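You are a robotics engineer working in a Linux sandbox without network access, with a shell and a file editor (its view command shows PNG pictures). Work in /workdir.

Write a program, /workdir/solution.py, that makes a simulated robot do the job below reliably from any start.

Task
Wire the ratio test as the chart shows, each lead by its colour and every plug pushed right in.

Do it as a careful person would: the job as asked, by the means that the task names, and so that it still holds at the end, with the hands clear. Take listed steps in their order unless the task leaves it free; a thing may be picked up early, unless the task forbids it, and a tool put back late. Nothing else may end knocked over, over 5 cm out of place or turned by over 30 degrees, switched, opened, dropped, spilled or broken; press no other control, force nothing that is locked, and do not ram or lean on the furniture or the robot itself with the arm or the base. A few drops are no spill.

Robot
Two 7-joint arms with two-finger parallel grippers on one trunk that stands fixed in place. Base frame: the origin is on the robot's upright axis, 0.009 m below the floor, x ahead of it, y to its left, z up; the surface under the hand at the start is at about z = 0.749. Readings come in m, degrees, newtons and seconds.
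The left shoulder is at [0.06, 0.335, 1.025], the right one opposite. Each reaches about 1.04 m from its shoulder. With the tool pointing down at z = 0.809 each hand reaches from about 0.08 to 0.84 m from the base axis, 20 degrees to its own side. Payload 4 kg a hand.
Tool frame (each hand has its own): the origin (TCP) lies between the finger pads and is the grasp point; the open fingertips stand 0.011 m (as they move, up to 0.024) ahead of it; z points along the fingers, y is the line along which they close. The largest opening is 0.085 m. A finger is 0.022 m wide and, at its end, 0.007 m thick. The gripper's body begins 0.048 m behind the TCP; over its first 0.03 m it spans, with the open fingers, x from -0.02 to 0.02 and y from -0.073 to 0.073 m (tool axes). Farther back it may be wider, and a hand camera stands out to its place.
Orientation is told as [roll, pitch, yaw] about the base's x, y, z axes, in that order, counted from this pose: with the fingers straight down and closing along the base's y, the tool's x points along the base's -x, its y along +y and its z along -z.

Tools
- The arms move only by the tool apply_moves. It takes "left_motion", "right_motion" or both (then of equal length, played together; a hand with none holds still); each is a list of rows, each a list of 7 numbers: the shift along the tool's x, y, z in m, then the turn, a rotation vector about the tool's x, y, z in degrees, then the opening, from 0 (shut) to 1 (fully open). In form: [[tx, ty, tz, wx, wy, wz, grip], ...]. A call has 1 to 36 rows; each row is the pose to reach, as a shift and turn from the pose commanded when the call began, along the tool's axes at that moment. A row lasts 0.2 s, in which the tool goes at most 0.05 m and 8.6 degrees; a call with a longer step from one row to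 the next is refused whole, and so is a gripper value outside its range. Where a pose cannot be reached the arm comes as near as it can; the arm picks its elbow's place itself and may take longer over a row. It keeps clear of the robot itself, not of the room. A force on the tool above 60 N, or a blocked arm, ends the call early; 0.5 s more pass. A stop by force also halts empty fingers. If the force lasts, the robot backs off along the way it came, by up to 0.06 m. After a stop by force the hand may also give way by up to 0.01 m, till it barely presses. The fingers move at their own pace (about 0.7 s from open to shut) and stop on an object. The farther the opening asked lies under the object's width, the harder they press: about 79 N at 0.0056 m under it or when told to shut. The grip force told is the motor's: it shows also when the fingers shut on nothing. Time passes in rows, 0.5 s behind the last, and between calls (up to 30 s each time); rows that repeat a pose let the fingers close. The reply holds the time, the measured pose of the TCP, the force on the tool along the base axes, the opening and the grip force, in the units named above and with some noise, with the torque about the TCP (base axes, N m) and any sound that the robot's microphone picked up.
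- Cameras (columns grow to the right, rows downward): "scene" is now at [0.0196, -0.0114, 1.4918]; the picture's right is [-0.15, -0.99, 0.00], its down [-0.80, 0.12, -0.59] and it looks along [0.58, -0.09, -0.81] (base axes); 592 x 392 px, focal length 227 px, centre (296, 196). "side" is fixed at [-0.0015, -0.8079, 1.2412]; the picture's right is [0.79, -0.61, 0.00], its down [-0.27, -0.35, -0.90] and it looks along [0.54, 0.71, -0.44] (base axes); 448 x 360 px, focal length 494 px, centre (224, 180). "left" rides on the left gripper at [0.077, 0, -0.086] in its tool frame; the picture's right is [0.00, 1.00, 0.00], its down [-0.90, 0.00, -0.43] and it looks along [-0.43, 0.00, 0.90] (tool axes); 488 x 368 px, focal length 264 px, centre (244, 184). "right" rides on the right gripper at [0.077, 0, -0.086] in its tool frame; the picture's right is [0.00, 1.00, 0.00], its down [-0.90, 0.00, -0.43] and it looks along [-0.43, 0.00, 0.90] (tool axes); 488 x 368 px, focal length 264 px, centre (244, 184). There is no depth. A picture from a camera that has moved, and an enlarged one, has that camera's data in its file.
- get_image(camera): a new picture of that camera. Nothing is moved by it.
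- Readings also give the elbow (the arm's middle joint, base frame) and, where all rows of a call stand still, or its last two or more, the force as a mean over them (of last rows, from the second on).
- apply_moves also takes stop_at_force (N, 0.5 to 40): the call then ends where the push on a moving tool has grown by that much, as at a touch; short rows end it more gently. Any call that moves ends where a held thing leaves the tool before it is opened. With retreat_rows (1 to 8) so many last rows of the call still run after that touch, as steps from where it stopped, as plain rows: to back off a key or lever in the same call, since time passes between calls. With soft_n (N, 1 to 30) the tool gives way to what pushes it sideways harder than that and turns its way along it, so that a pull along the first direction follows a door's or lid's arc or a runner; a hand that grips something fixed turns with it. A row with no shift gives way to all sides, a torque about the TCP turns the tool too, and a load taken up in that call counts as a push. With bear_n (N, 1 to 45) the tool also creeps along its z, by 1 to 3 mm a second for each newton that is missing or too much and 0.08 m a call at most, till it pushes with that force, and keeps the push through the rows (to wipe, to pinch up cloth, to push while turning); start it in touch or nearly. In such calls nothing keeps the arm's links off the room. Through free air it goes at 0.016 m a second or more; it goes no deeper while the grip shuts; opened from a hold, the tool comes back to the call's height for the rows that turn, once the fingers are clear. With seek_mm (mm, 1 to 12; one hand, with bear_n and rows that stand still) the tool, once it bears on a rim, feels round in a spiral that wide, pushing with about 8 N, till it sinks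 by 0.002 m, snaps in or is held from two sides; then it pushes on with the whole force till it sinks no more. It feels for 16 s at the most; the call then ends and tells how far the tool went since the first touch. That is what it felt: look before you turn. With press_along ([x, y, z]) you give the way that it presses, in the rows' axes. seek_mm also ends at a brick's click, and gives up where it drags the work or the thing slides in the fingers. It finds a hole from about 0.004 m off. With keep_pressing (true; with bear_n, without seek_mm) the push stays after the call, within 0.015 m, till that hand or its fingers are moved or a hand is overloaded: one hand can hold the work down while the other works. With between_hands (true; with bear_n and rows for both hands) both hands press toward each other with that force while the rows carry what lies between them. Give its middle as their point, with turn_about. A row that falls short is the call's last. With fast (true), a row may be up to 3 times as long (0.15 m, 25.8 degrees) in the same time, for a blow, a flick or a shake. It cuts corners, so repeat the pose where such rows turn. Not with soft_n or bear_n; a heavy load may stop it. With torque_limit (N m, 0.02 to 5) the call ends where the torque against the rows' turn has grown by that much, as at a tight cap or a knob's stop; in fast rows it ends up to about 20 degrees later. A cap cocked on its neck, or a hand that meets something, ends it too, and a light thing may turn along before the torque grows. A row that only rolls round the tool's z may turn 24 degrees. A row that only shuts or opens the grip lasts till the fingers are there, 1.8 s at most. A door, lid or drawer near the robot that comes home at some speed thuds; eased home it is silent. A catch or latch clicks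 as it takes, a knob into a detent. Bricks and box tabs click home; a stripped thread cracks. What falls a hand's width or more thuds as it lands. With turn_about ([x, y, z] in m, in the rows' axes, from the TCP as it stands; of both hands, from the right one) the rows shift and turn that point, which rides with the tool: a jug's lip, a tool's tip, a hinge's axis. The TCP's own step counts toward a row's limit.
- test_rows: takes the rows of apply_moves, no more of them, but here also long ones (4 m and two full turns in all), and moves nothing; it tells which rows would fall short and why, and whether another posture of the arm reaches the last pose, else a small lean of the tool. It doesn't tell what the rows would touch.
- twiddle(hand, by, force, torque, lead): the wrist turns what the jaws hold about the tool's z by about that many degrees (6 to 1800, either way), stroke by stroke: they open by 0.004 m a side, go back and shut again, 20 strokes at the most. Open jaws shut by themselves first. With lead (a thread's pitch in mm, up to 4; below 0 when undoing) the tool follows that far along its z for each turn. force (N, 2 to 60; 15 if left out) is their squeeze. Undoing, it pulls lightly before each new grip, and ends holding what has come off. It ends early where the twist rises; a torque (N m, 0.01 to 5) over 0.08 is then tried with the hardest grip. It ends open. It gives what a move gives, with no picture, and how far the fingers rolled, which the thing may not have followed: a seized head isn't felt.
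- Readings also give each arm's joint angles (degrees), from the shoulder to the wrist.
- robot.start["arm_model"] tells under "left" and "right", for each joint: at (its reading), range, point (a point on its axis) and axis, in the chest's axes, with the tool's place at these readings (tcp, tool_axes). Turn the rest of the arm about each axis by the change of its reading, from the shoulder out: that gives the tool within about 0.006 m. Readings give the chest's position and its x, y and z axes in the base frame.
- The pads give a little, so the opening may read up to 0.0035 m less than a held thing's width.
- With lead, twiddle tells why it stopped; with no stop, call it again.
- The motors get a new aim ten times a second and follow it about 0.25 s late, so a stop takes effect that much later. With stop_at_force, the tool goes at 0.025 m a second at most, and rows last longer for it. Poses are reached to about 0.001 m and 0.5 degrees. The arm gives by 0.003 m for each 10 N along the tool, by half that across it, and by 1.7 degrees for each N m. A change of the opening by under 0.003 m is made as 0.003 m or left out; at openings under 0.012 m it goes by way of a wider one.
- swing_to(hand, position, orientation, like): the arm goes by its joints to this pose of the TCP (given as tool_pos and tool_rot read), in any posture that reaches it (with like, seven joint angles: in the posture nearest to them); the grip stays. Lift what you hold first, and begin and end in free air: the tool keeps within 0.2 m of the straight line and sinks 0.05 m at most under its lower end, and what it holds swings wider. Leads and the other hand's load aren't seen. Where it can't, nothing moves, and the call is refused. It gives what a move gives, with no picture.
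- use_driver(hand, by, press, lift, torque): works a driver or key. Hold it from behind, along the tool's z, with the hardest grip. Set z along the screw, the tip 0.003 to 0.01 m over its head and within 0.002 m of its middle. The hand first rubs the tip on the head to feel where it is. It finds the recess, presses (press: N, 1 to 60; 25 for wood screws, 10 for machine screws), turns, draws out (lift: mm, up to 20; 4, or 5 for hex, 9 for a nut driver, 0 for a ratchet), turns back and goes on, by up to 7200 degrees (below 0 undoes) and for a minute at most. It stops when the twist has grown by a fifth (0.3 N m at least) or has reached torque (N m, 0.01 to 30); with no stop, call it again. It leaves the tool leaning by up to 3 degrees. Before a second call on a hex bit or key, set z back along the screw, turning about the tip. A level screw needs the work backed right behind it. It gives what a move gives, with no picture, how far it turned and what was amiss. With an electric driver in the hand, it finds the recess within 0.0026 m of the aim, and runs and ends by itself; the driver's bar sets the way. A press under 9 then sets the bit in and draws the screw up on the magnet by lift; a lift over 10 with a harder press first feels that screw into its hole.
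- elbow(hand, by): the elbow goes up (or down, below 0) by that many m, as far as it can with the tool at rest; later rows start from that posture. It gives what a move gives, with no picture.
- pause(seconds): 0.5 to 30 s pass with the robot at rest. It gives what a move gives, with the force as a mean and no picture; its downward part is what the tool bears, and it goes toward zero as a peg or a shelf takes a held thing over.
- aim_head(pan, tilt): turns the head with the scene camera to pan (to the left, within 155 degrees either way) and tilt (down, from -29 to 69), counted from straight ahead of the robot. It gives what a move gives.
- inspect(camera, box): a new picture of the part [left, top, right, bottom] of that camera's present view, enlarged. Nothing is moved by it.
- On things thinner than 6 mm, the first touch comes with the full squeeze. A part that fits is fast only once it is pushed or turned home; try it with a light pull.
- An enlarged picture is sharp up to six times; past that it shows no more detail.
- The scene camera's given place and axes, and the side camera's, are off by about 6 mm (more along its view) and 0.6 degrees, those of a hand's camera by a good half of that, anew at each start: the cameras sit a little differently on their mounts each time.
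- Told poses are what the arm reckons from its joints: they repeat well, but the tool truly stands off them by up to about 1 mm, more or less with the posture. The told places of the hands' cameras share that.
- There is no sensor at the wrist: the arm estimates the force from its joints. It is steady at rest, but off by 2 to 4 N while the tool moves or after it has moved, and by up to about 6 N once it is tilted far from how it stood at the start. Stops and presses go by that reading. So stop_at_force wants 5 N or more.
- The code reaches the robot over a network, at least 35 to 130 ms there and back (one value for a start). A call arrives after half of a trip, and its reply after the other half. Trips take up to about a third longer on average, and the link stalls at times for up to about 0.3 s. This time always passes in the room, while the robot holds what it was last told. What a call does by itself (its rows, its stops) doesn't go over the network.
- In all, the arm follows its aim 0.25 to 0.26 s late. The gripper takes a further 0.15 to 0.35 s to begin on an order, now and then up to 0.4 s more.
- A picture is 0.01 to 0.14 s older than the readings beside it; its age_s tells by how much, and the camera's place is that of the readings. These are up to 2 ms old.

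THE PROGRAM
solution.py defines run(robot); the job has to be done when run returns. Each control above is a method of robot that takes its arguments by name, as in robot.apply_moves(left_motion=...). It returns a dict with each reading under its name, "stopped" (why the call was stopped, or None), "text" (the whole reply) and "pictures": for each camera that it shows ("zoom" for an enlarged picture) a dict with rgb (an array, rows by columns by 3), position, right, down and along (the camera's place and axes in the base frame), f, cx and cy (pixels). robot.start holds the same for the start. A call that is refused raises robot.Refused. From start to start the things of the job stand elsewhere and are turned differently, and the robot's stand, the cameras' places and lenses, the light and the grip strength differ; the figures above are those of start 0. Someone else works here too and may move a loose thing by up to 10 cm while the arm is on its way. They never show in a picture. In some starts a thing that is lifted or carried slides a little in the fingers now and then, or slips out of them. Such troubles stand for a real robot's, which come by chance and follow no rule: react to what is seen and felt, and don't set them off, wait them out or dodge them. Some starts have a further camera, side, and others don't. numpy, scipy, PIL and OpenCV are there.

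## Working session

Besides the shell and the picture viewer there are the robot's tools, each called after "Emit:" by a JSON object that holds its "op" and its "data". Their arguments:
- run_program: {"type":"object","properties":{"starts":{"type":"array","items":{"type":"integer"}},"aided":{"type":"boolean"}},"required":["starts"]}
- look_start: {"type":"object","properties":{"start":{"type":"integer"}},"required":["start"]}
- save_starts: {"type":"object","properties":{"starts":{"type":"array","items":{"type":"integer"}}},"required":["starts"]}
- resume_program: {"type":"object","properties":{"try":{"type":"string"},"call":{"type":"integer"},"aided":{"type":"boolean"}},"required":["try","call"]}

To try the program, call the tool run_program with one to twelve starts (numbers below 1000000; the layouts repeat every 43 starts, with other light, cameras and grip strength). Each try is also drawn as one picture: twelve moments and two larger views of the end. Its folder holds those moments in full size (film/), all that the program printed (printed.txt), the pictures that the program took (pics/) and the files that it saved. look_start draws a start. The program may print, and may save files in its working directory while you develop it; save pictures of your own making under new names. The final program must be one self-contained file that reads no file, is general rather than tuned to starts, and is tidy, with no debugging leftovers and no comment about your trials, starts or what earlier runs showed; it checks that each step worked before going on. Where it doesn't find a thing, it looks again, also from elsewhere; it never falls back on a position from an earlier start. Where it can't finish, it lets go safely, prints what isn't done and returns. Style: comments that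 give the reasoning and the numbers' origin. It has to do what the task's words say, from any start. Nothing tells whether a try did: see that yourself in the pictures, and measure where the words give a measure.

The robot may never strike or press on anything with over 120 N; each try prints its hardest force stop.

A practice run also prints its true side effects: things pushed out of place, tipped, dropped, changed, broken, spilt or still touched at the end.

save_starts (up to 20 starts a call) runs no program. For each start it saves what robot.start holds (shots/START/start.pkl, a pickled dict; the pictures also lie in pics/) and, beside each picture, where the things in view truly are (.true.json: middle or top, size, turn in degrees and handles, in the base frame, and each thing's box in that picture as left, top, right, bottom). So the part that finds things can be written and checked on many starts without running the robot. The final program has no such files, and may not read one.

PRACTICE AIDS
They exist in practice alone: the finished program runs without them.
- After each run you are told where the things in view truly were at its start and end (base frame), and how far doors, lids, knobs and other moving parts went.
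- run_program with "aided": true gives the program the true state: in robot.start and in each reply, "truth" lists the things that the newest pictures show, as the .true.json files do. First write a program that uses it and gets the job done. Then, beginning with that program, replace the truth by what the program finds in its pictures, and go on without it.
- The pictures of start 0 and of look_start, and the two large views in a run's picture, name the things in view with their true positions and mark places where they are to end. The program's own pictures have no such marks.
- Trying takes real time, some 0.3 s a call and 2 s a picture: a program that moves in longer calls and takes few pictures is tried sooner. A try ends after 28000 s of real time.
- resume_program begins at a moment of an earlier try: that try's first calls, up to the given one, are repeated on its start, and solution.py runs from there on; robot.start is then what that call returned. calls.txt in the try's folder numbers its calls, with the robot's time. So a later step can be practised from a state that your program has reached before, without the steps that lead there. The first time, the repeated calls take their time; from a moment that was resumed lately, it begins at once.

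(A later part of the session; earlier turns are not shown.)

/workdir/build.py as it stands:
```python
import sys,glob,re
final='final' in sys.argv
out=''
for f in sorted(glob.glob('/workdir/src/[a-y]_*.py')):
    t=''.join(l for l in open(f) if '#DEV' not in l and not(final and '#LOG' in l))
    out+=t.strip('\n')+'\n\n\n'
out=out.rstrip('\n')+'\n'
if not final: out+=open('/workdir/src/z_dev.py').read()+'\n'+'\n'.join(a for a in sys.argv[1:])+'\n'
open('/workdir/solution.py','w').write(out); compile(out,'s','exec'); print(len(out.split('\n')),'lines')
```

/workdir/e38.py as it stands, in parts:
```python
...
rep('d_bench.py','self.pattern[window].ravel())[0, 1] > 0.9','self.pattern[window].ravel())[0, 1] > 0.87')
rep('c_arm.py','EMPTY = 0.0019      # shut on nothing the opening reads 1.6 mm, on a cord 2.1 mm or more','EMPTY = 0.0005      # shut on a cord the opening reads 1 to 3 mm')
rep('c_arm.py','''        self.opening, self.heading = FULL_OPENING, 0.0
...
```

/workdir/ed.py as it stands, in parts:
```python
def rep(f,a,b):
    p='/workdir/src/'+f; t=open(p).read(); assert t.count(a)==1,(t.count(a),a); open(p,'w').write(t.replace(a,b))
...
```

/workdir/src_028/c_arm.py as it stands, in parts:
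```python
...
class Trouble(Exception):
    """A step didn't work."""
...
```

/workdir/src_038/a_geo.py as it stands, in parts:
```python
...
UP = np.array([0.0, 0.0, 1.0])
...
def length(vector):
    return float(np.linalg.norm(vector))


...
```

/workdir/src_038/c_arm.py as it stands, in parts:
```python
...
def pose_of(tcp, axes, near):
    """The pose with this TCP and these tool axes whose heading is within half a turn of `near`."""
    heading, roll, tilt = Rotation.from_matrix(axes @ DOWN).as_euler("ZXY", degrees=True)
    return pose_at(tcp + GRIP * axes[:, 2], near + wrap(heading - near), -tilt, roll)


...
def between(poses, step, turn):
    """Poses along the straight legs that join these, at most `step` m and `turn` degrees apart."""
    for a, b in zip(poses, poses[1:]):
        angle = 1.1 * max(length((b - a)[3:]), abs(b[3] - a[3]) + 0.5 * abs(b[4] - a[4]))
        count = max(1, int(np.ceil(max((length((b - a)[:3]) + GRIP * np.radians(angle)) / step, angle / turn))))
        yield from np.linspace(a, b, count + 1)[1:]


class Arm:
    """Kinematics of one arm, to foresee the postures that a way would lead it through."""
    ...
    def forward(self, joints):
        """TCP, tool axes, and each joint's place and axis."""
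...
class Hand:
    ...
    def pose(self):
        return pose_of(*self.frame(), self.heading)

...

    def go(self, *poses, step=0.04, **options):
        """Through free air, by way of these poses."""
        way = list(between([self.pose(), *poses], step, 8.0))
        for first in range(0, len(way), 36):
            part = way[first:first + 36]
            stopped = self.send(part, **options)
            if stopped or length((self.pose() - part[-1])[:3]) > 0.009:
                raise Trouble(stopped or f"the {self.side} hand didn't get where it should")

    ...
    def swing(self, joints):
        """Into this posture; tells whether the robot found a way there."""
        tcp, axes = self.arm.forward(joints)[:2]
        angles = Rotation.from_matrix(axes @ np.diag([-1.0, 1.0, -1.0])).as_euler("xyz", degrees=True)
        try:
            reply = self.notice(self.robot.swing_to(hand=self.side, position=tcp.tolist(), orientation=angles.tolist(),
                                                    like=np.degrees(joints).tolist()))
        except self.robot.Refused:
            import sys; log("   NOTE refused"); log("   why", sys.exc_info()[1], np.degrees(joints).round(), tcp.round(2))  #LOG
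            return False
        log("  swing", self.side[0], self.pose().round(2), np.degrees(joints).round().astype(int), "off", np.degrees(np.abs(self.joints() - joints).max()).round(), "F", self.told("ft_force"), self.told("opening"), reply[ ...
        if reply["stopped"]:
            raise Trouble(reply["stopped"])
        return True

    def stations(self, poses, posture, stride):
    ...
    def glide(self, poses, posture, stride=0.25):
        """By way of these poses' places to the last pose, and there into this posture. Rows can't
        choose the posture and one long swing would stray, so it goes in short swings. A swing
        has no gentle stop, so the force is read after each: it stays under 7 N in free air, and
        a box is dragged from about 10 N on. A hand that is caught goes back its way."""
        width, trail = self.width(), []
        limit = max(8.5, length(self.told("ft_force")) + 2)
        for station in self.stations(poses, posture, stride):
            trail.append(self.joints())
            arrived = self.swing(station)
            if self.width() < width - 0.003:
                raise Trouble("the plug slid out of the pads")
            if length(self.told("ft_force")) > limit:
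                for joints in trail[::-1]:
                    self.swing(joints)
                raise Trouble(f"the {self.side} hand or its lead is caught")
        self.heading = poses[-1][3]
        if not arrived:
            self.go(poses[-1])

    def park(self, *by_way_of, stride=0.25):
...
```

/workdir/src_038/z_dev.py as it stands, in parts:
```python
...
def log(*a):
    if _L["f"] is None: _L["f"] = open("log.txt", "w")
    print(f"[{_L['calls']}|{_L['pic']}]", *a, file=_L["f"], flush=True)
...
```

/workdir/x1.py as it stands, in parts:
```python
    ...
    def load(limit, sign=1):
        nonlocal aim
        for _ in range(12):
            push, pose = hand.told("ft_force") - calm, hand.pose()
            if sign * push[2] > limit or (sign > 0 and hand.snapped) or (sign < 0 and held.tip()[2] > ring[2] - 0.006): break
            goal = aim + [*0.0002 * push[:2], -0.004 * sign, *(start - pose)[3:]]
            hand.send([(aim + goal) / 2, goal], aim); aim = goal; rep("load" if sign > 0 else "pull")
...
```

Emit:
{"op": "run_program", "data": {"starts": [63], "aided": true}}

```text
start 63: the program ran to its end; ended at 62 s after 29 calls; force stops 0; side effects: none; picture: runs/038_start63/film.png
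truly, at the start (base frame, m): red lead middle [0.378, 0.153, 0.749]; red plug middle [0.381, 0.376, 0.752], turned 179.0 degrees; red plug middle [0.357, -0.068, 0.752], turned -13.0 degrees; black lead middle [0.239, 0.023, 0.74]; black plug middle [0.276, 0.224, 0.752], turned -167.0 degrees; black plug middle [0.292, -0.135, 0.752], turned 81.0 degrees; yellow lead middle [0.396, 0.004, 0.749]; yellow plug middle [0.402, 0.248, 0.752], turned 2.0 degrees; yellow plug middle [0.398, -0.242, 0.752], turned -179.0 degrees; blue lead middle [0.331, 0.082, 0.748]; blue plug middle [0.304, 0.297, 0.752], turned 18.0 degrees; blue plug middle [0.316, -0.126, 0.752], turned -149.0 degrees; white lead middle [0.42, -0.013, 0.75]; white plug middle [0.442, 0.19, 0.752], turned 0.0 degrees; white plug middle [0.427, -0.196, 0.752], turned -93.0 degrees; standard transformer middle [0.562, 0.346, 0.795], turned -70.0 degrees
truly, at the end (base frame, m): red lead middle [0.378, 0.153, 0.749]; red plug middle [0.381, 0.376, 0.752], turned 179.0 degrees; red plug middle [0.357, -0.068, 0.752], turned -13.0 degrees; black lead middle [0.239, 0.023, 0.74]; black plug middle [0.276, 0.224, 0.752], turned -167.0 degrees; black plug middle [0.292, -0.135, 0.752], turned 81.0 degrees; yellow lead middle [0.396, 0.004, 0.749]; yellow plug middle [0.402, 0.248, 0.752], turned 2.0 degrees; yellow plug middle [0.398, -0.242, 0.752], turned -179.0 degrees; blue lead middle [0.331, 0.082, 0.748]; blue plug middle [0.304, 0.297, 0.752], turned 18.0 degrees; blue plug middle [0.316, -0.126, 0.752], turned -149.0 degrees; white lead middle [0.42, -0.013, 0.75]; white plug middle [0.442, 0.19, 0.752], turned 0.0 degrees; white plug middle [0.427, -0.196, 0.752], turned -93.0 degrees; resistor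 board middle [0.533, -0.706, 0.753], turned -87.0 degrees
[True, True, True] [-18.8 -36.3  25.6 137.9 -66.8  13.5  32.9] [-13, -34, 15, 137, -101, -15, 32] True [ -12.   -34.2   15.5  136.9 -101.7  -15.5   33. ]
[True, True, True] [-18.1 -36.3  25.8 138.  -67.1  12.9  33.4] [-13, -34, 15, 131, -101, -15, 32] True [ -12.   -34.1   15.3  131.  -100.7  -15.9   31.9]
[True, True, True] [-18.7 -36.3  25.7 138.1 -69.   13.4  35.5] [8, -20, 2, 136, -124, -46, 23] True [   6.8  -20.2    1.5  136.  -124.4  -45.3   24. ]
[True, True, True] [-17.7 -36.6  25.9 138.  -66.6  12.5  32.7] [8, -20, 2, 130, -124, -46, 23] True [   7.6  -20.1    2.   129.9 -124.5  -45.6   24. ]
```

```bash
cd /workdir && cat > e39.py <<'E'
from ed import *
rep('c_arm.py','''        """Into this posture; tells whether the robot found a way there."""''','''        """Into this posture; where the robot finds no way there, by rows to the tool's pose at least."""''')
rep('c_arm.py','''tcp.round(2))  #LOG
            return False
''','''tcp.round(2))  #LOG
            return self.go(pose_of(tcp, axes, self.pose()[3]), turn=6.0)
''')
rep('c_arm.py','''            raise Trouble(reply["stopped"])
        return True
''','''            raise Trouble(reply["stopped"])
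''')
rep('c_arm.py','''    def go(self, *poses, step=0.04, **options):''','''    def go(self, *poses, step=0.04, turn=8.0, **options):''')
rep('c_arm.py','''between([self.pose(), *poses], step, 8.0))''','''between([self.pose(), *poses], step, turn))''')
rep('c_arm.py','''            arrived = self.swing(station)''','''            self.swing(station)''')
rep('c_arm.py','''        if not arrived:
            self.go(poses[-1])
''','')
E
python3 e39.py && grep -n "swing(" src/*.py | cut -c1-120 && python3 build.py
```

```text
src/c_arm.py:268:    def swing(self, joints):
src/c_arm.py:305:            self.swing(station)
src/c_arm.py:310:                    self.swing(joints)
2047 lines
```

Emit:
{"op": "run_program", "data": {"starts": [67,43,63,68,69,70,71,72]}}

```text
start 67: the program ran to its end; ended at 1120 s after 812 calls; force stops 1, the hardest at 60 N; side effects: none; picture: runs/039_start67/film.png
truly, at the start (base frame, m): red lead middle [0.359, 0.213, 0.75]; red plug middle [0.289, 0.43, 0.754], turned 18.0 degrees; red plug middle [0.429, -0.003, 0.754], turned 18.0 degrees; black lead middle [0.335, 0.117, 0.75]; black plug middle [0.294, 0.335, 0.754], turned 13.0 degrees; black plug middle [0.351, -0.095, 0.754], turned -159.0 degrees; yellow lead middle [0.453, 0.053, 0.75]; yellow plug middle [0.41, 0.293, 0.754], turned -164.0 degrees; yellow plug middle [0.45, -0.188, 0.754], turned 4.0 degrees; blue lead middle [0.394, 0.109, 0.752]; blue plug middle [0.361, 0.304, 0.753], turned 43.0 degrees; blue plug middle [0.383, -0.105, 0.754], turned -6.0 degrees; white lead middle [0.481, 0.098, 0.75]; white plug middle [0.439, 0.284, 0.754], turned -12.0 degrees; white plug middle [0.501, -0.097, 0.754], turned -172.0 degrees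; standard transformer middle [0.553, 0.394, 0.799], turned -92.0 degrees
truly, at the end (base frame, m): red lead middle [0.515, 0.38, 0.851]; red plug middle [0.528, 0.416, 0.84], turned -56.0 degrees; red plug middle [0.546, 0.262, 0.83], turned -126.0 degrees; black lead middle [0.613, 0.301, 0.887]; black plug middle [0.526, 0.374, 0.84], turned -146.0 degrees; black plug middle [0.555, 0.221, 0.829], turned -156.0 degrees; yellow lead middle [0.582, 0.017, 0.863]; yellow plug middle [0.567, 0.161, 0.83], turned 16.0 degrees; yellow plug middle [0.613, -0.122, 0.84], turned -38.0 degrees; blue lead middle [0.62, -0.138, 0.855]; blue plug middle [0.563, -0.024, 0.83], turned -167.0 degrees; blue plug middle [0.619, -0.164, 0.84], turned 177.0 degrees; white lead middle [0.604, 0.082, 0.917]; white plug middle [0.576, 0.12, 0.83], turned 27.0 degrees; white plug middle [0.562, 0.018, 0.83], turned -151.0 degrees; resistor board middle [0.618, -0.65, 0.755], turned -84.0 degrees
steps 16 again []

start 43: the program ran to its end; ended at 921 s after 694 calls; force stops 0; side effects: none; picture: runs/039_start43/film.png
truly, at the start (base frame, m): red lead middle [0.46, -0.194, 0.752]; red plug middle [0.543, 0.014, 0.755], turned 150.0 degrees; red plug middle [0.398, -0.41, 0.755], turned -19.0 degrees; black lead middle [0.417, -0.045, 0.751]; black plug middle [0.528, 0.144, 0.755], turned -27.0 degrees; black plug middle [0.369, -0.253, 0.755], turned -165.0 degrees; yellow lead middle [0.533, -0.073, 0.752]; yellow plug middle [0.651, 0.135, 0.755], turned 162.0 degrees; yellow plug middle [0.469, -0.302, 0.755], turned -3.0 degrees; blue lead middle [0.466, -0.111, 0.76]; blue plug middle [0.542, 0.097, 0.754], turned 161.0 degrees; blue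 plug middle [0.398, -0.324, 0.754], turned -16.0 degrees; white lead middle [0.524, -0.127, 0.751]; white plug middle [0.57, 0.058, 0.755], turned 2.0 degrees; white plug middle [0.483, -0.326, 0.755], turned 169.0 degrees; burden box middle [0.627, -0.276, 0.782], turned -94.0 degrees
truly, at the end (base frame, m): red lead middle [0.711, 0.061, 0.846]; red plug middle [0.74, 0.108, 0.837], turned -74.0 degrees; red plug middle [0.655, -0.015, 0.828], turned -159.0 degrees; black lead middle [0.742, -0.035, 0.901]; black plug middle [0.735, 0.068, 0.837], turned -129.0 degrees; black plug middle [0.651, -0.055, 0.827], turned -178.0 degrees; yellow lead middle [0.624, -0.278, 0.897]; yellow plug middle [0.556, -0.4, 0.837], turned 102.0 degrees; yellow plug middle [0.645, -0.114, 0.828], turned -176.0 degrees; blue lead middle [0.591, -0.35, 0.854]; blue plug middle [0.6, -0.295, 0.827], turned -44.0 degrees; blue plug middle [0.541, -0.437, 0.837], turned -30.0 degrees; white lead middle [0.65, -0.229, 0.928]; white plug middle [0.641, -0.154, 0.827], turned 10.0 degrees; white plug middle [0.603, -0.255, 0.828], turned 92.0 degrees; transformer under test middle [0.572, -0.427, 0.798], turned -111.0 degrees
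steps 12 again []

start 63: the program ran to its end; ended at 1116 s after 813 calls; force stops 0; side effects: none; picture: runs/039_start63/film.png
truly, at the start (base frame, m): red lead middle [0.378, 0.153, 0.749]; red plug middle [0.381, 0.376, 0.752], turned 179.0 degrees; red plug middle [0.357, -0.068, 0.752], turned -13.0 degrees; black lead middle [0.239, 0.023, 0.74]; black plug middle [0.276, 0.224, 0.752], turned -167.0 degrees; black plug middle [0.292, -0.135, 0.752], turned 81.0 degrees; yellow lead middle [0.396, 0.004, 0.749]; yellow plug middle [0.402, 0.248, 0.752], turned 2.0 degrees; yellow plug middle [0.398, -0.242, 0.752], turned -179.0 degrees; blue lead middle [0.331, 0.082, 0.748]; blue plug middle [0.304, 0.297, 0.752], turned 18.0 degrees; blue plug middle [0.316, -0.126, 0.752], turned -149.0 degrees; white lead middle [0.42, -0.013, 0.75]; white plug middle [0.442, 0.19, 0.752], turned 0.0 degrees; white plug middle [0.427, -0.196, 0.752], turned -93.0 degrees; standard transformer middle [0.562, 0.346, 0.795], turned -70.0 degrees
truly, at the end (base frame, m): red lead middle [0.581, 0.277, 0.856]; red plug middle [0.532, 0.356, 0.834], turned 28.0 degrees; red plug middle [0.536, 0.208, 0.824], turned -1.0 degrees; black lead middle [0.537, 0.298, 0.863]; black plug middle [0.546, 0.319, 0.834], turned 15.0 degrees; black plug middle [0.531, 0.169, 0.824], turned -142.0 degrees; yellow lead middle [0.517, -0.011, 0.856]; yellow plug middle [0.523, 0.111, 0.824], turned 135.0 degrees; yellow plug middle [0.512, -0.159, 0.834], turned 4.0 degrees; blue lead middle [0.53, -0.174, 0.853]; blue plug middle [0.549, -0.057, 0.824], turned 100.0 degrees; blue plug middle [0.51, -0.199, 0.833], turned 138.0 degrees; white lead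 middle [0.556, 0.026, 0.845]; white plug middle [0.518, 0.071, 0.824], turned 115.0 degrees; white plug middle [0.548, -0.017, 0.824], turned 160.0 degrees; resistor board middle [0.533, -0.706, 0.753], turned -87.0 degrees
steps 14 again []

start 68: the program ran to its end; ended at 1076 s after 776 calls; force stops 0; side effects: none; picture: runs/039_start68/film.png
truly, at the start (base frame, m): red lead middle [0.347, 0.089, 0.752]; red plug middle [0.354, 0.298, 0.756], turned -25.0 degrees; red plug middle [0.369, -0.124, 0.756], turned 0.0 degrees; black lead middle [0.31, -0.065, 0.752]; black plug middle [0.291, 0.158, 0.756], turned 0.0 degrees; black plug middle [0.351, -0.275, 0.756], turned 28.0 degrees; yellow lead middle [0.419, -0.032, 0.752]; yellow plug middle [0.387, 0.199, 0.756], turned -19.0 degrees; yellow plug middle [0.42, -0.262, 0.756], turned -19.0 degrees; blue lead middle [0.324, 0.01, 0.755]; blue plug middle [0.292, 0.219, 0.756], turned -33.0 degrees; blue plug middle [0.368, -0.213, 0.755], turned -168.0 degrees; white lead middle [0.455, 0.028, 0.752]; white plug middle [0.486, 0.22, 0.756], turned -32.0 degrees; white plug middle [0.505, -0.169, 0.756], turned 13.0 degrees; transformer under test middle [0.566, -0.272, 0.801], turned -91.0 degrees
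truly, at the end (base frame, m): red lead middle [0.53, 0.211, 0.828]; red plug middle [0.538, 0.284, 0.841], turned -108.0 degrees; red plug middle [0.529, 0.138, 0.831], turned -133.0 degrees; black lead middle [0.585, 0.188, 0.931]; black plug middle [0.542, 0.242, 0.841], turned 58.0 degrees; black plug middle [0.534, 0.097, 0.831], turned -171.0 degrees; yellow lead middle [0.532, -0.112, 0.82]; yellow plug middle [0.542, 0.035, 0.831], turned 3.0 degrees; yellow plug middle [0.541, -0.251, 0.841], turned -143.0 degrees; blue lead middle [0.552, -0.175, 0.856]; blue plug middle [0.548, -0.152, 0.832], turned 18.0 degrees; blue plug middle [0.54, -0.293, 0.841], turned -11.0 degrees; white lead middle [0.585, -0.069, 0.841]; white plug middle [0.546, -0.006, 0.831], turned 13.0 degrees; white plug middle [0.54, -0.111, 0.831], turned -116.0 degrees; rating plate middle [0.512, 0.746, 0.767], turned -87.0 degrees
steps 14 again []

start 69: the program ran to its end; ended at 1103 s after 811 calls; force stops 0; side effects: none; picture: runs/039_start69/film.png
truly, at the start (base frame, m): red lead middle [0.35, -0.048, 0.743]; red plug middle [0.328, 0.176, 0.746], turned 5.0 degrees; red plug middle [0.366, -0.273, 0.747], turned -176.0 degrees; black lead middle [0.292, 0.15, 0.743]; black plug middle [0.286, 0.357, 0.747], turned -25.0 degrees; black plug middle [0.276, -0.048, 0.747], turned -39.0 degrees; yellow lead middle [0.382, -0.027, 0.743]; yellow plug middle [0.386, 0.216, 0.747], turned -2.0 degrees; yellow plug middle [0.43, -0.257, 0.747], turned 27.0 degrees; blue lead middle [0.34, 0.107, 0.744]; blue plug middle [0.369, 0.33, 0.747], turned -5.0 degrees; blue plug middle [0.292, -0.113, 0.746], turned 164.0 degrees; white lead middle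 [0.423, 0.053, 0.743]; white plug middle [0.428, 0.223, 0.747], turned 0.0 degrees; white plug middle [0.444, -0.139, 0.747], turned 7.0 degrees; standard transformer middle [0.526, 0.269, 0.789], turned -75.0 degrees
truly, at the end (base frame, m): red lead middle [0.534, 0.247, 0.907]; red plug middle [0.497, 0.282, 0.827], turned 53.0 degrees; red plug middle [0.479, 0.144, 0.818], turned -149.0 degrees; black lead middle [0.564, 0.173, 0.874]; black plug middle [0.508, 0.244, 0.827], turned -1.0 degrees; black plug middle [0.481, 0.104, 0.818], turned -147.0 degrees; yellow lead middle [0.52, -0.085, 0.863]; yellow plug middle [0.485, 0.047, 0.818], turned 4.0 degrees; yellow plug middle [0.55, -0.223, 0.827], turned -178.0 degrees; blue lead middle [0.533, -0.188, 0.821]; blue plug middle [0.503, -0.122, 0.818], turned -22.0 degrees; blue plug middle [0.541, -0.261, 0.827], turned -59.0 degrees; white lead middle [0.492, 0.018, 0.84]; white plug middle [0.488, 0.007, 0.818], turned -5.0 degrees; white plug middle [0.499, -0.083, 0.818], turned 146.0 degrees; rating plate middle [0.484, 0.763, 0.759], turned -88.0 degrees
steps 14 again []

start 70: the program ran to its end; ended at 1001 s after 729 calls; force stops 0; side effects: none; picture: runs/039_start70/film.png
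truly, at the start (base frame, m): red lead middle [0.463, 0.047, 0.745]; red plug middle [0.482, 0.267, 0.748], turned -177.0 degrees; red plug middle [0.494, -0.171, 0.748], turned 21.0 degrees; black lead middle [0.418, 0.067, 0.746]; black plug middle [0.415, 0.282, 0.748], turned 0.0 degrees; black plug middle [0.381, -0.153, 0.748], turned 178.0 degrees; yellow lead middle [0.498, 0.028, 0.745]; yellow plug middle [0.547, 0.244, 0.748], turned -30.0 degrees; yellow plug middle [0.523, -0.202, 0.748], turned -7.0 degrees; blue lead middle [0.429, 0.032, 0.745]; blue plug middle [0.443, 0.256, 0.748], turned 0.0 degrees; blue plug middle [0.428, -0.178, 0.748], turned -142.0 degrees; white lead middle [0.557, -0.029, 0.745]; white plug middle [0.545, 0.175, 0.748], turned 2.0 degrees; white plug middle [0.589, -0.232, 0.748], turned 3.0 degrees; standard transformer middle [0.656, 0.325, 0.792], turned -78.0 degrees
truly, at the end (base frame, m): red lead middle [0.648, 0.241, 0.847]; red plug middle [0.627, 0.34, 0.831], turned -129.0 degrees; red plug middle [0.622, 0.19, 0.822], turned -179.0 degrees; black lead middle [0.702, 0.223, 0.887]; black plug middle [0.636, 0.3, 0.831], turned -93.0 degrees; black plug middle [0.629, 0.15, 0.822], turned -134.0 degrees; yellow lead middle [0.65, -0.037, 0.859]; yellow plug middle [0.64, 0.092, 0.822], turned 32.0 degrees; yellow plug middle [0.658, -0.183, 0.831], turned -169.0 degrees; blue lead middle [0.718, -0.181, 0.903]; blue plug middle [0.661, -0.086, 0.822], turned 7.0 degrees; blue plug middle [0.65, -0.223, 0.831], turned -169.0 degrees; white lead middle [0.712, -0.006, 0.887]; white plug middle [0.647, 0.052, 0.822], turned -20.0 degrees; white plug middle [0.654, -0.046, 0.822], turned -104.0 degrees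; resistor board middle [0.619, -0.726, 0.75], turned -89.0 degrees
steps 15 again []

start 71: the program ran to its end; ended at 1065 s after 733 calls; force stops 0; side effects: none; picture: runs/039_start71/film.png
truly, at the start (base frame, m): red lead middle [0.393, 0.133, 0.738]; red plug middle [0.407, 0.358, 0.74], turned 176.0 degrees; red plug middle [0.38, -0.092, 0.74], turned -6.0 degrees; black lead middle [0.314, 0.133, 0.738]; black plug middle [0.373, 0.348, 0.74], turned -12.0 degrees; black plug middle [0.338, -0.058, 0.741], turned -46.0 degrees; yellow lead middle [0.402, 0.021, 0.739]; yellow plug middle [0.387, 0.258, 0.741], turned -173.0 degrees; yellow plug middle [0.354, -0.191, 0.74], turned -52.0 degrees; blue lead middle [0.269, 0.012, 0.737]; blue plug middle [0.27, 0.226, 0.74], turned -19.0 degrees; blue plug middle [0.262, -0.185, 0.74], turned -145.0 degrees; white lead middle [0.434, 0.061, 0.739]; white plug middle [0.43, 0.248, 0.74], turned 162.0 degrees; white plug middle [0.487, -0.116, 0.74], turned 4.0 degrees; transformer under test middle [0.58, -0.214, 0.783], turned -88.0 degrees
truly, at the end (base frame, m): red lead middle [0.522, 0.281, 0.822]; red plug middle [0.546, 0.299, 0.821], turned 22.0 degrees; red plug middle [0.504, 0.164, 0.811], turned 88.0 degrees; black lead middle [0.587, 0.214, 0.879]; black plug middle [0.557, 0.261, 0.821], turned 145.0 degrees; black plug middle [0.504, 0.125, 0.811], turned -130.0 degrees; yellow lead middle [0.547, -0.072, 0.858]; yellow plug middle [0.504, 0.067, 0.812], turned -22.0 degrees; yellow plug middle [0.554, -0.195, 0.821], turned -134.0 degrees; blue lead middle [0.539, -0.193, 0.814]; blue plug middle [0.549, -0.108, 0.811], turned 12.0 degrees; blue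 plug middle [0.556, -0.234, 0.821], turned 176.0 degrees; white lead middle [0.521, 0.022, 0.834]; white plug middle [0.503, 0.028, 0.811], turned -21.0 degrees; white plug middle [0.542, -0.069, 0.811], turned 72.0 degrees; resistor board middle [0.513, -0.745, 0.742], turned -89.0 degrees
steps 12 again []

start 72: the program ran to its end; ended at 1031 s after 727 calls; force stops 0; side effects: none; picture: runs/039_start72/film.png
truly, at the start (base frame, m): red lead middle [0.444, -0.077, 0.733]; red plug middle [0.45, 0.136, 0.737], turned -152.0 degrees; red plug middle [0.458, -0.299, 0.737], turned 10.0 degrees; black lead middle [0.388, -0.018, 0.733]; black plug middle [0.388, 0.208, 0.737], turned -180.0 degrees; black plug middle [0.353, -0.232, 0.737], turned -38.0 degrees; yellow lead middle [0.511, -0.095, 0.733]; yellow plug middle [0.51, 0.15, 0.737], turned -4.0 degrees; yellow plug middle [0.507, -0.337, 0.737], turned 4.0 degrees; blue lead middle [0.42, 0.078, 0.733]; blue plug middle [0.426, 0.304, 0.737], turned -2.0 degrees; blue plug middle [0.414, -0.149, 0.737], turned -2.0 degrees; white lead middle [0.536, -0.005, 0.734]; white plug middle [0.563, 0.19, 0.737], turned 2.0 degrees; white plug middle [0.457, -0.182, 0.737], turned 140.0 degrees; burden box middle [0.634, -0.189, 0.764], turned -100.0 degrees
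truly, at the end (base frame, m): red lead middle [0.693, 0.135, 0.914]; red plug middle [0.639, 0.218, 0.82], turned -10.0 degrees; red plug middle [0.643, 0.075, 0.81], turned 170.0 degrees; black lead middle [0.686, 0.13, 0.904]; black plug middle [0.636, 0.177, 0.82], turned 27.0 degrees; black plug middle [0.635, 0.035, 0.81], turned -171.0 degrees; yellow lead middle [0.61, -0.144, 0.851]; yellow plug middle [0.623, -0.023, 0.81], turned 7.0 degrees; yellow plug middle [0.606, -0.297, 0.82], turned -124.0 degrees; blue lead middle [0.602, -0.274, 0.814]; blue plug middle [0.606, -0.204, 0.81], turned -3.0 degrees; blue plug middle [0.606, -0.338, 0.82], turned -99.0 degrees; white lead middle [0.634, -0.057, 0.874]; white plug middle [0.613, -0.164, 0.81], turned 59.0 degrees; white plug middle [0.615, -0.063, 0.81], turned 147.0 degrees; resistor board middle [0.482, -0.821, 0.738], turned -98.0 degrees
steps 14 again []
```

```bash
cd /workdir && cp -r src src_039 && python3 sm.py 039_start67 | cut -c1-220; for r in 43 63 68 69 70 71 72; do echo $r $(grep -o "NOTE gap.*" runs/039_start$r/log.txt | cut -c10- | tr '\n' ' ') "| twist" $(grep -c "twist" runs/039_start$r/log.txt) "refused" $(grep -c "NOTE refused" runs/039_start$r/log.txt) $(grep -o "TROUBLE.*" runs/039_start$r/log.txt | cut -c9-50 | tr '\n' ';'); done
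```

```text
== 039_start67 16
1 150|33 black 1 r -17.1 [0.29 0.33] [148 0 0.] 54 n[1 -0] -1 0.7 t0.5/12 lay [ 0.08 -0.09 0. ]
3 226|46 white 5 l 0.0 [0.44 0.28] [257 -15 0.] 12 n[-1 -1] 0 0.7 t3.6/123 lay [-0.03 0.06 0. ]
5 301|59 white None Rl -14.2 [0.52 0] [-89 0 30.] False rake 6.9 rake 8.2 !!the force on the tool passed
6 326|63 white None Rl -7.4 [0.52 0.04] [-89 0 30.] False rake 1.0 rake -2.4
7 351|67 white 6 r -5.7 [0.48 -0.01] [50 0 -12.] 9 n[0 -1] -2 0.74 t-0.2/123 lay [-0.14 0.08 0. ]
12 609|104 yellow None Rl -14.3 [0.49 -0.06] [-85 0 30.] False rake -2.4 rake -2.6
43 -0.1 0.1 0.4 0.3 -0.1 0.0 -0.3 -0.2 0.3 -0.1 | twist 0 refused 0 the fingers shut on nothing;
63 0.3 0.0 0.2 0.3 0.1 -0.2 0.2 -0.1 0.4 0.4 | twist 0 refused 12
68 0.3 0.1 0.0 -0.2 -0.3 -0.2 -0.1 0.3 0.5 0.4 | twist 0 refused 0
69 0.1 0.0 -0.0 -0.3 0.1 0.0 0.2 0.4 4.2 0.5 0.3 | twist 0 refused 0
70 0.2 0.0 0.0 -0.2 0.2 -0.1 -0.0 -0.0 0.4 0.4 | twist 0 refused 0 stopped in row 3 (left hand): the held thi;stopped in row 3 (right hand): the held th;
71 0.1 0.0 0.2 -0.1 0.2 0.1 0.2 0.3 -0.3 0.3 | twist 0 refused 13
72 -0.1 -0.1 -0.3 0.1 0.2 0.4 -0.0 -0.4 0.2 0.0 | twist 0 refused 0 it isn't where it seemed to lie;it isn't where it seemed to lie;
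```

```bash
cd /workdir && grep -B7 -A3 "force on the tool passed" runs/039_start67/log.txt | head -12 | cut -c1-230; echo; grep -A1 -B2 " why" runs/039_start71/log.txt | grep -v "NOTE refused" | sed 's/it found no way there; nothing moved//' | cut -c1-200 | head -36; echo; grep -B5 -A6 "gap 4.2" runs/039_start69/log.txt | cut -c1-200
```

```text
[307|59]   mv l 5 [  0.477   0.      0.825 -89.278   0.     30.   ] err [ 0.4  0.7 -0.1  0.3 -0.  -0. ] F [ 1.8 -0.6 -0.4] 0.0 [ 67  36  20 112  38  20   2]   432.3
[308|59]   mv l 13 [  0.517   0.001   0.775 -89.278   0.     30.   ] err [-0.3 -1.   0.3  0.1 -0.2  0.2] F [ 0.2 -3.5 -0.8] 0.0 [ 63  44  21 108  39  13   2]   435.4
[309|59]   mv l 11 [  0.516  -0.      0.742 -89.216  -0.231  30.2  ] err [ 0.6 -0.6 19.6  0.1  0.1  0. ] F [ 0.1 -0.9  2.1] 0.0 [ 64  46  23 108  40  11   1] stopped in row 7 (left hand): the force on the tool changed by as much a
[309|59]    NOTE rake 6.9
[310|59]   mv l 3 [  0.505  -0.001   0.762 -89.158  -0.116  30.2  ] err [ 1.3  0.7  1.7 -0.1 -0.1  0.3] F [ 2.7 -0.2  4.1] 0.0 [ 66  46  24 110  40  10  -1]   438.5
[311|59]   mv l 11 [  0.506  -0.      0.73  -89.218  -0.232  30.5  ] err [-0.2 -0.9 32.6  0.2  0.3 -0.1] F [ 0.1 -2.9  1.3] 0.0 [ 66  46  24 110  40  10  -1] stopped in row 3 (left hand): the force on the tool changed by as much a
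[311|59]    NOTE rake 8.2
[312|59]   mv l 16 [  0.428  -0.002   0.763 -89.041   0.116  30.4  ] err [50.4  2.3  2.2 -0.6 -0.2 -0.2] F [ 0.  -0.7 -0.1] 0.002 [ 71  45  27 113  39   9  -2] stopped in row 7 (left hand): the force on the tool passed its limit a
[312|59] TROUBLE stopped in row 7 (left hand): the force on the tool passed its limit at 60 N (the readings are from after the stop); the commanded pose is now the measured one
[313|59]   mv l 4 [  0.479   0.      0.765 -89.658  -0.116  30.2  ] err [0.  0.1 0.  0.  0.  0. ] F [-0.3 -0.9  0.2] 0.0204 [ 71  45  27 113  39   9  -2]   443.4
[314|59]   mv l 4 [  0.479   0.      0.825 -89.658  -0.116  30.2  ] err [ 0.1 -0.5 -0.2  0.   0.   0. ] F [ 1.3 -2.1  0. ] 0.0204 [ 67  36  20 112  38  19   3]   444.9
[315|59]   swing l [  0.48   0.     0.93 -74.05  12.35  26.86] [ 57  22  11 108  29  30   7] off 2.0 F [ 1.  -3.   1.1] 0.0204  447.1

[392|67]   swing l [  0.41   0.49   1.2  394.64  62.74 -49.45] [-12 -34  23 138 -70  14  34] off 2.0 F [ 1.5 -1.1 -0.4] 0.0115  596.5
[392|67]    why  [ -5. -31.  15. 137. -99. -14.  32.] [0.39 0.54 1.19]
[393|67]   mv l 10 [  0.403   0.545   1.182 435.957  40.355 -62.986] err [-0.3  0.  -0.3 -0.3  0.2 -0.3] F [ 0.1 -0.6 -2.2] 0.0115 [-33 -29   4 137 -72   6   5]   599.4
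[393|67]    why  [   1.  -34.    9.  137. -110.  -23.   30.] [0.39 0.5  1.18]
[394|67]   mv l 4 [  0.402   0.504   1.176 449.2    26.227 -64.644] err [-0.1 -0.2  0.2  0.2 -0.2  0.1] F [-0.1 -0.8 -3. ] 0.0115 [-53 -33 -10 136 -64  19 -15]   601.0
[394|67]    why  [   9.  -30.    6.  137. -121.  -35.   28.] [0.38 0.47 1.13]
[395|67]   mv l 4 [  0.392   0.477   1.124 463.419  14.146 -56.434] err [-0.4  0.1  0.5  0.1  0.2  0.2] F [-0.5  0.  -0.1] 0.0115 [-69 -37 -22 136 -53  30 -33]   602.5
[395|67]    why  [  14.  -23.    5.  136. -124.  -42.   25.] [0.38 0.45 1.08]
[396|67]   mv l 2 [  0.389   0.458   1.072 462.568  16.577 -46.859] err [ 0.6 -0.1  0.1 -0.2  0.3 -0.2] F [ 0.6 -0.7  0.8] 0.0115 [-78 -39 -35 136 -48  34 -40]   603.7
[396|67]    why  [  17.  -18.    5.  136. -125.  -44.   24.] [0.38 0.44 1.06]
[397|67]   mv l 2 [  0.388   0.448   1.046 460.579  19.272 -41.99 ] err [-0.4 -0.1 -0.1 -0.4 -0.2  0.1] F [-0.2 -0.4 -2.6] 0.0115 [-82 -40 -42 135 -45  35 -43]   604.9
[397|67]    why  [  24.   -8.    4.  136. -126.  -47.   21.] [0.38 0.41 1.01]
[398|67]   mv l 3 [  0.388   0.415   0.996 454.014  24.874 -32.665] err [ 0.9  0.5 -1.   0.5 -0.3 -0.2] F [-2.  -1.2 -0.5] 0.0115 [-88 -44 -56 135 -44  37 -46]   606.2
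[398|67]    why  [  30.    3.    3.  136. -125.  -48.   19.] [0.38 0.37 0.96]
[399|67]   mv l 3 [  0.387   0.382   0.946 445.84   30.664 -23.573] err [-0.5 -0.   0.2  0.1  0.4  0.3] F [ 0.3  2.1 -1.5] 0.0115 [-91 -51 -68 135 -43  38 -48]   607.6
[399|67]    why  [  37.   15.    2.  136. -123.  -47.   16.] [0.38 0.34 0.91]
[400|67]   mv l 3 [  0.385   0.349   0.896 436.481  35.538 -14.96 ] err [ 0.3 -0.2  0.3 -0.2 -0.3 -0.3] F [ 0.3  1.2 -2.3] 0.0115 [-90 -56 -81 135 -46  36 -46]   608.9
[400|67]    why  [  43.   27.    1.  135. -119.  -45.   14.] [0.37 0.3  0.86]
[401|67]   mv l 3 [  0.381   0.311   0.846 426.823  38.552  -7.24 ] err [-0.3 -0.3 -0.2 -0.   0.   0. ] F [-1.9  0.  -1.1] 0.0115 [-88 -62 -92 134 -49  34 -45]   610.3
[401|67]    why  [  55.   26.    1.  136. -114.  -56.   10.] [0.39 0.28 0.91]
[402|67]   mv l 4 [  0.397   0.288   0.896 413.825  50.622  -8.404] err [ 0.4  0.5  0.7 -0.1  0.1 -0. ] F [-1.1  2.3 -2.1] 0.0115 [-84 -98 -59 135 -67  66 -16]   613.5
[402|67]    why  [  57.   38.    9.  132. -101.  -59.    6.] [0.46 0.28 0.9 ]
[403|67]   mv l 3 [  0.468   0.294   0.895 407.527  62.792  -5.105] err [ 0.2  0.1 -1.2  0.1 -0.3  0.2] F [-0.7 -0.1 -3.2] 0.0115 [ -88 -108  -64  130  -77   59  -16]   614.8
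[403|67]    why  [ 57.  47.  14. 129. -92. -61.   4.] [0.51 0.28 0.9 ]
[404|67]   mv l 2 [  0.52    0.297   0.895 402.95   70.983  -2.005] err [-0.9  0.1  0.8 -0.   0.3  0.1] F [ 1.8  0.4 -1.1] 0.0115 [ -89 -110  -73  127  -83   45  -16]   616.2
[404|67]    why  [ 56.  51.  17. 127. -88. -62.   2.] [0.53 0.29 0.9 ]
[405|67]   mv l 1 [  0.546   0.299   0.895 400.562  75.     -0.   ] err [ 0.8  0.3 -0.5  0.1  0.   0.1] F [ 0.1 -0.4 -3.1] 0.0115 [ -90 -109  -79  125  -85   36  -15]   617.1

[730|137]   mv l 2 [ 0.48   0.046  0.804 -4.472 76.797  0.72 ] err [ 3.4  0.1 20.   0.2  2.5 -0.6] F [ 2.2  3.4 34.2] 0.012 [ 71  69   3 133 -62 -86 -20]   993.4
[731|137]   mv l 5 [ 0.483  0.046  0.824 -4.31  79.301  0.111] err [ 0.1 -0.1  0.  -0.2 -0.2  0. ] F [3.2 0.7 0.1] 0.012 [ 71  68   3 133 -62 -86 -20]   994.9
[731|137]    home 15.9 True
[732|137]   mv l 4 [ 0.483  0.046  0.824 -4.513 79.101  0.132] err [ 0.5  0.2  0.  -0.   0.   0. ] F [ 3.1  1.  -0.5] 0.0203 [ 71  68   3 133 -62 -86 -20]   996.5
[733|138] SPY open 0.4847 0.04617 0.80659
[733|138]    NOTE gap 4.2
[734|138]   mv l 4 [ 0.484  0.046  0.824 -4.514 79.101  0.151] err [-0. -0. -0.  0. -0. -0.] F [ 3.1  1.1 -0.2] 0.0203 [ 71  68   3 133 -62 -86 -20]   997.9
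[735|138]   mv l 3 [ 0.49   0.046  0.831 -4.032 75.     0.   ] err [-0.2 -0.7  0.3 -0.1  0.3  0.1] F [ 1.8  1.5 -0.3] 0.0203 [ 69  63   3 134 -60 -81 -16]   999.2
[736|138]   mv l 4 [ 0.49   0.045  0.831 -4.11  75.3    0.076] err [-0.1  0.1 -0.1  0.  -0.1 -0. ] F [1.7 1.7 0. ] 0.012 [ 69  63   3 134 -60 -81 -16]   1001.2
[737|138]   mv l 36 [ 0.489  0.045  0.831 -4.107 75.2    0.051] err [ 1.5  0.2 -0.7  0.6  3.5 -0.6] F [-1.5  4.7 41.6] 0.012 [ 70  67   4 132 -62 -84 -19]   1008.9
[738|138]   mv l 2 [ 0.49   0.046  0.855 -3.542 78.715 -0.588] err [  1.4  -0.7 -25.6  -0.3  -2.3   0.4] F [ 9.2 -0.1  0.4] 0.012 [ 70  64   4 133 -60 -81 -17]   1009.9
[738|138]    home 10.5 True
```

```bash
cd /workdir && cat > t36.py <<'E'
import glob,re,numpy as np
np.set_printoptions(suppress=True,linewidth=200)
ok=[];bad=[]
for f in sorted(glob.glob('runs/03*/log.txt')):
    if '038_' in f: continue
    last={};side='l';prevbad=False
    for l in open(f):
        a=re.findall(r'\[([^\]]*)\]',l)
        if 'swing' in l[:20]:
            side=l.split('swing ')[1][0]; j=np.array([float(x) for x in a[2].split()]); op=float(l.split(']')[-1].split()[0])
            if side in last: ok.append([*last[side],*j,op*1e3])
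            last[side]=j; prevbad=False
        elif ' mv ' in l[:20]:
            side=l.split(' mv ')[1][0]; last[side]=np.array([float(x) for x in a[4].split()])
        elif ' why' in l[:20] and not prevbad:
            print(f[5:16],side,last[side],a[-2],op); prevbad=True
ok=np.array(ok)
m=(ok[:,5]*ok[:,12]<0); print(m.sum(),(m&(ok[:,14]<14)).sum())
m&=(ok[:,14]<14)&(ok[:,10]>134)&(np.abs(ok[:,11])>70); print(m.sum());print(ok[m][:14].astype(int))
E
python3 t36.py
```

```text
037_start51 r [ -36.   43.  -54.  132.  -72.   20. -118.]  -56.   60.  -78.  137. -102.   -6. -121. 0.0118
037_start63 l [-20. -36.  25. 138. -69.  14.  35.]  -13.  -34.   15.  137. -101.  -15.   32. 0.0121
037_start63 l [ 38.  17.  10. 122. -52.  28. -24.]  43.  10.   3. 137. -85.  -4. -18. 0.0112
039_start63 l [-20. -36.  25. 138. -69.  14.  36.]  -13.  -34.   15.  137. -101.  -15.   33. 0.0121
039_start71 l [-12. -34.  23. 138. -70.  14.  34.]  -5. -31.  15. 137. -99. -14.  32. 0.0115
804 331
15
[[  41   17   -4  125  -49   17  -47   47   11   -5  136  -76   -5  -37   11]
 [  50   -4    6  137  -78    1   15   51    3    6  137  -85   -7   12   12]
 [  -2   -3    5  139  -66   18   17    4    2   -1  139  -88   -2   16   11]
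 [ -20  -35   32  137  -66   18   31  -14  -32   24  137  -92   -7   29   12]
 [   6  -33   22  138  -83    1   12   13  -34   12  137 -106  -19   11   11]
 [  43   15   -1  128  -58   11  -36   49   11   -2  137  -82  -10  -28   12]
 [  25  -20  -11  139  -72   12   14   32  -14  -18  140  -96   -9   13   12]
 [ -41   -8  -35  137  -62   18  -33  -32    1  -55  137  -89  -11  -51    0]
 [   4  -18   -1  139  -75   10   23   10  -14   -7  139  -95   -7   21   11]
 [  38   16   -6  126  -48   18  -46   45   11   -6  136  -75   -3  -36   11]
 [ -20  -36   25  138  -69   14   35   25   16   -1  136 -117  -49   14   12]
 [  47  -28   -2  134  -78    1   27   50  -28   -8  137  -94   -9   25   11]
 [ -41   -8  -35  137  -62   18  -33  -32    1  -55  137  -89  -11  -51    0]
 [  40   -5    2  137  -74    6   14   41    2    1  137  -82   -2   12   12]]
```

```bash
cd /workdir && cat > t36.py <<'E'
import glob,re,numpy as np,pickle,sys
sys.path.insert(0,'src')
from c_arm import *
s=pickle.load(open(glob.glob('shots/*/start.pkl')[0],'rb'))
arms={k[0]:Arm(s,k) for k in('left','right')}
np.set_printoptions(suppress=True,linewidth=200,precision=2)
def feat(side,a,b):
    (t0,R0,p0,_),(t1,R1,p1,_)=(arms[side].forward(np.radians(j)) for j in(a,b))
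    hang=R1@R0.T@(-UP)   # the hanging lead, were it rigid
    pts=t1+np.linspace(0,.42,15)[:,None]*hang
    body=np.vstack([np.linspace(p1[0]-[0,0,.3],p1[1],8),np.linspace(p1[1],p1[3],10),np.linspace(p1[3],p1[5],10)[:-2]])
    return [np.degrees(Rotation.from_matrix(R1@R0.T).magnitude()),np.degrees(np.arccos(np.clip(R0[2]@R1[2],-1,1))),length(t1-t0),np.linalg.norm(pts[:,None]-body,axis=-1).min(),t0[2],t1[2]]
ok=[]
for f in sorted(glob.glob('runs/03*/log.txt')):
    if '038_' in f: continue
    last={};side='l';prevbad=False
    for l in open(f):
        a=re.findall(r'\[([^\]]*)\]',l)
        if 'swing' in l[:20]:
            side=l.split('swing ')[1][0]; j=np.array([float(x) for x in a[2].split()]); op=float(l.split(']')[-1].split()[0])
            if side in last and 0.008<op<0.014: ok.append(feat(side,last[side],j))
            last[side]=j; prevbad=False
        elif ' mv ' in l[:20]:
            side=l.split(' mv ')[1][0]; last[side]=np.array([float(x) for x in a[4].split()])
        elif ' why' in l[:20] and not prevbad:
            print(f[5:16],np.array(feat(side,last[side],[float(x) for x in a[-2].split()]))); prevbad=True
ok=np.array(ok);print(len(ok));print(ok[np.argsort(-ok[:,1])[:10]]);print(np.percentile(ok,[0,1,50,90,99],axis=0))
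E
python3 t36.py
```

```text
037_start51 [40.14 26.97  0.06  0.34  0.91  0.91]
037_start63 [29.76 20.24  0.04  0.37  1.21  1.2 ]
037_start63 [28.07  8.13  0.06  0.38  0.92  0.92]
039_start63 [29.76 20.24  0.04  0.37  1.21  1.2 ]
039_start71 [27.69 16.63  0.05  0.38  1.2   1.19]
3889
[[57.32 52.03  0.04  0.37  0.92  0.9 ]
 [47.25 40.11  0.33  0.08  1.21  0.92]
 [37.86 36.72  0.06  0.34  0.91  0.89]
 [40.26 35.71  0.07  0.34  0.91  0.9 ]
 [39.96 35.43  0.07  0.34  0.91  0.9 ]
 [36.8  35.2   0.05  0.34  0.91  0.89]
 [39.05 35.04  0.06  0.36  0.91  0.91]
 [36.8  34.92  0.07  0.36  0.91  0.91]
 [37.99 34.82  0.06  0.36  0.92  0.91]
 [35.3  34.68  0.08  0.38  0.92  0.91]]
[[ 0.48  0.12  0.    0.08  0.8   0.81]
 [ 2.27  1.5   0.01  0.28  0.8   0.85]
 [11.81 10.03  0.06  0.37  0.92  0.92]
 [22.09 17.51  0.07  0.38  1.16  1.16]
 [35.52 28.18  0.08  0.38  1.27  1.27]]
```

```bash
cd /workdir && grep -n -i -B1 -m1 "refus" runs/039_start63/calls.txt | cut -c1-420; sed -n 285,288p runs/039_start63/calls.txt | cut -c1-300; grep -m1 "NOTE refused" runs/039_start63/log.txt
```

```text
285 403.9 s inspect
286 405.3 s apply_moves
287 406.0 s apply_moves
288 406.8 s apply_moves
[266|47]    NOTE refused
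```

```bash
cd /workdir && python3 build.py && cat >> solution.py <<'E'


def run(robot):
    s = dict(robot.start)
    arm = Arm(pickle.loads(bytes.fromhex(MODEL)), "left")
    def sw(j):
        tcp, axes = arm.forward(np.radians(j))[:2]
        angles = Rotation.from_matrix(axes @ np.diag([-1.0, 1.0, -1.0])).as_euler("xyz", degrees=True)
        try:
            return robot.swing_to(hand="left", position=tcp.tolist(), orientation=angles.tolist(), like=list(map(float, j)))["left_joint angles"]
        except robot.Refused as e:
            return None
    A = s["left_joint angles"]; print(A, s["left_opening"])
    for T in ([-13,-34,15,137,-101,-15,32],[-13,-34,15,137,-101,-15,32],[-13,-34,15,131,-101,-15,32],[-16,-35,20,137,-85,0,33],[-15,-35,18,137,-93,-8,33],[0,-33,4,137,-121,-37,28],[0,-33,4,128,-121,-37,28]):
        r = sw(T); print(T, r)
        if r: print("back", sw(A) is not None)
E
python3 - <<'E'
import pickle,glob
s=pickle.load(open(glob.glob('/workdir/shots/*/start.pkl')[0],'rb'))
open('/workdir/solution.py','a').write("MODEL=%r\n"%pickle.dumps({k:s[k] for k in('arm_model','chest position')}).hex())
E
```

```text
2047 lines
```

Emit:
{"op": "resume_program", "data": {"try": "039_start63", "call": 266}}

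```text
start 63: the program ran to its end; ended at 387 s after 9 calls; force stops 0; side effects: ww red lead a is still touched; picture: runs/040_start63/film.png
truly, at the start (base frame, m): red lead middle [0.378, 0.153, 0.749]; red plug middle [0.381, 0.376, 0.752], turned 179.0 degrees; red plug middle [0.357, -0.068, 0.752], turned -13.0 degrees; black lead middle [0.239, 0.023, 0.74]; black plug middle [0.276, 0.224, 0.752], turned -167.0 degrees; black plug middle [0.292, -0.135, 0.752], turned 81.0 degrees; yellow lead middle [0.396, 0.004, 0.749]; yellow plug middle [0.402, 0.248, 0.752], turned 2.0 degrees; yellow plug middle [0.398, -0.242, 0.752], turned -179.0 degrees; blue lead middle [0.331, 0.082, 0.748]; blue plug middle [0.304, 0.297, 0.752], turned 18.0 degrees; blue plug middle [0.316, -0.126, 0.752], turned -149.0 degrees; white lead middle [0.42, -0.013, 0.75]; white plug middle [0.442, 0.19, 0.752], turned 0.0 degrees; white plug middle [0.427, -0.196, 0.752], turned -93.0 degrees; standard transformer middle [0.562, 0.346, 0.795], turned -70.0 degrees
truly, at the end (base frame, m): red lead middle [0.391, 0.597, 1.057]; red plug middle [0.374, 0.549, 1.202], turned 27.0 degrees; red plug middle [0.393, 0.612, 0.831], turned 58.0 degrees; black lead middle [0.239, 0.023, 0.74]; black plug middle [0.276, 0.224, 0.752], turned -167.0 degrees; black plug middle [0.292, -0.135, 0.752], turned 81.0 degrees; yellow lead middle [0.344, 0.119, 0.755]; yellow plug middle [0.471, 0.164, 0.752], turned -126.0 degrees; yellow plug middle [0.385, -0.085, 0.752], turned -158.0 degrees; blue lead middle [0.331, 0.082, 0.748]; blue plug middle [0.304, 0.297, 0.752], turned 19.0 degrees; blue plug middle [0.316, -0.126, 0.752], turned -149.0 degrees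; white lead middle [0.554, 0.022, 0.846]; white plug middle [0.518, 0.071, 0.824], turned 112.0 degrees; white plug middle [0.548, -0.017, 0.824], turned 160.0 degrees; resistor board middle [0.533, -0.706, 0.753], turned -87.0 degrees
[-19.0, -35.9, 25.5, 137.6, -67.4, 13.7, 33.8] 0.0121
[-13, -34, 15, 137, -101, -15, 32] None
[-13, -34, 15, 137, -101, -15, 32] None
[-13, -34, 15, 131, -101, -15, 32] None
[-16, -35, 20, 137, -85, 0, 33] [-14.4, -35.4, 20.4, 137.2, -80.4, -1.4, 28.6]
back True
[-15, -35, 18, 137, -93, -8, 33] [-15.4, -35.0, 18.0, 136.9, -94.6, -7.6, 34.7]
back True
[0, -33, 4, 137, -121, -37, 28] None
[0, -33, 4, 128, -121, -37, 28] None
```

```bash
cd /workdir && python3 - <<'E'
t=open('solution.py').read()
a=t.index('    for T in ([-13,-34,15,137,-101,-15,32],[-13'); b=t.index('MODEL=b' if 'MODEL=b' in t else "MODEL='")
t=t[:a]+'''    def half(a, b, n):
        r = sw(b); print(" " * (3 - n), np.round(b), "ok" if r else "refused")
        if r: return np.array(r)
        if n == 0: return a
        return half(half(a, (a + b) / 2, n - 1), b, n - 1)
    a = np.array(A)
    for T in ([-13,-34,15,137,-101,-15,32],[-7,-36,8,137,-112,-25,31],[0,-33,4,137,-121,-37,28],[6,-25,3,136,-124,-43,25]):
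        a = half(a, np.array(T, float), 2)
'''+t[b:]
open('solution.py','w').write(t)
E
```

```text
(no output)
```

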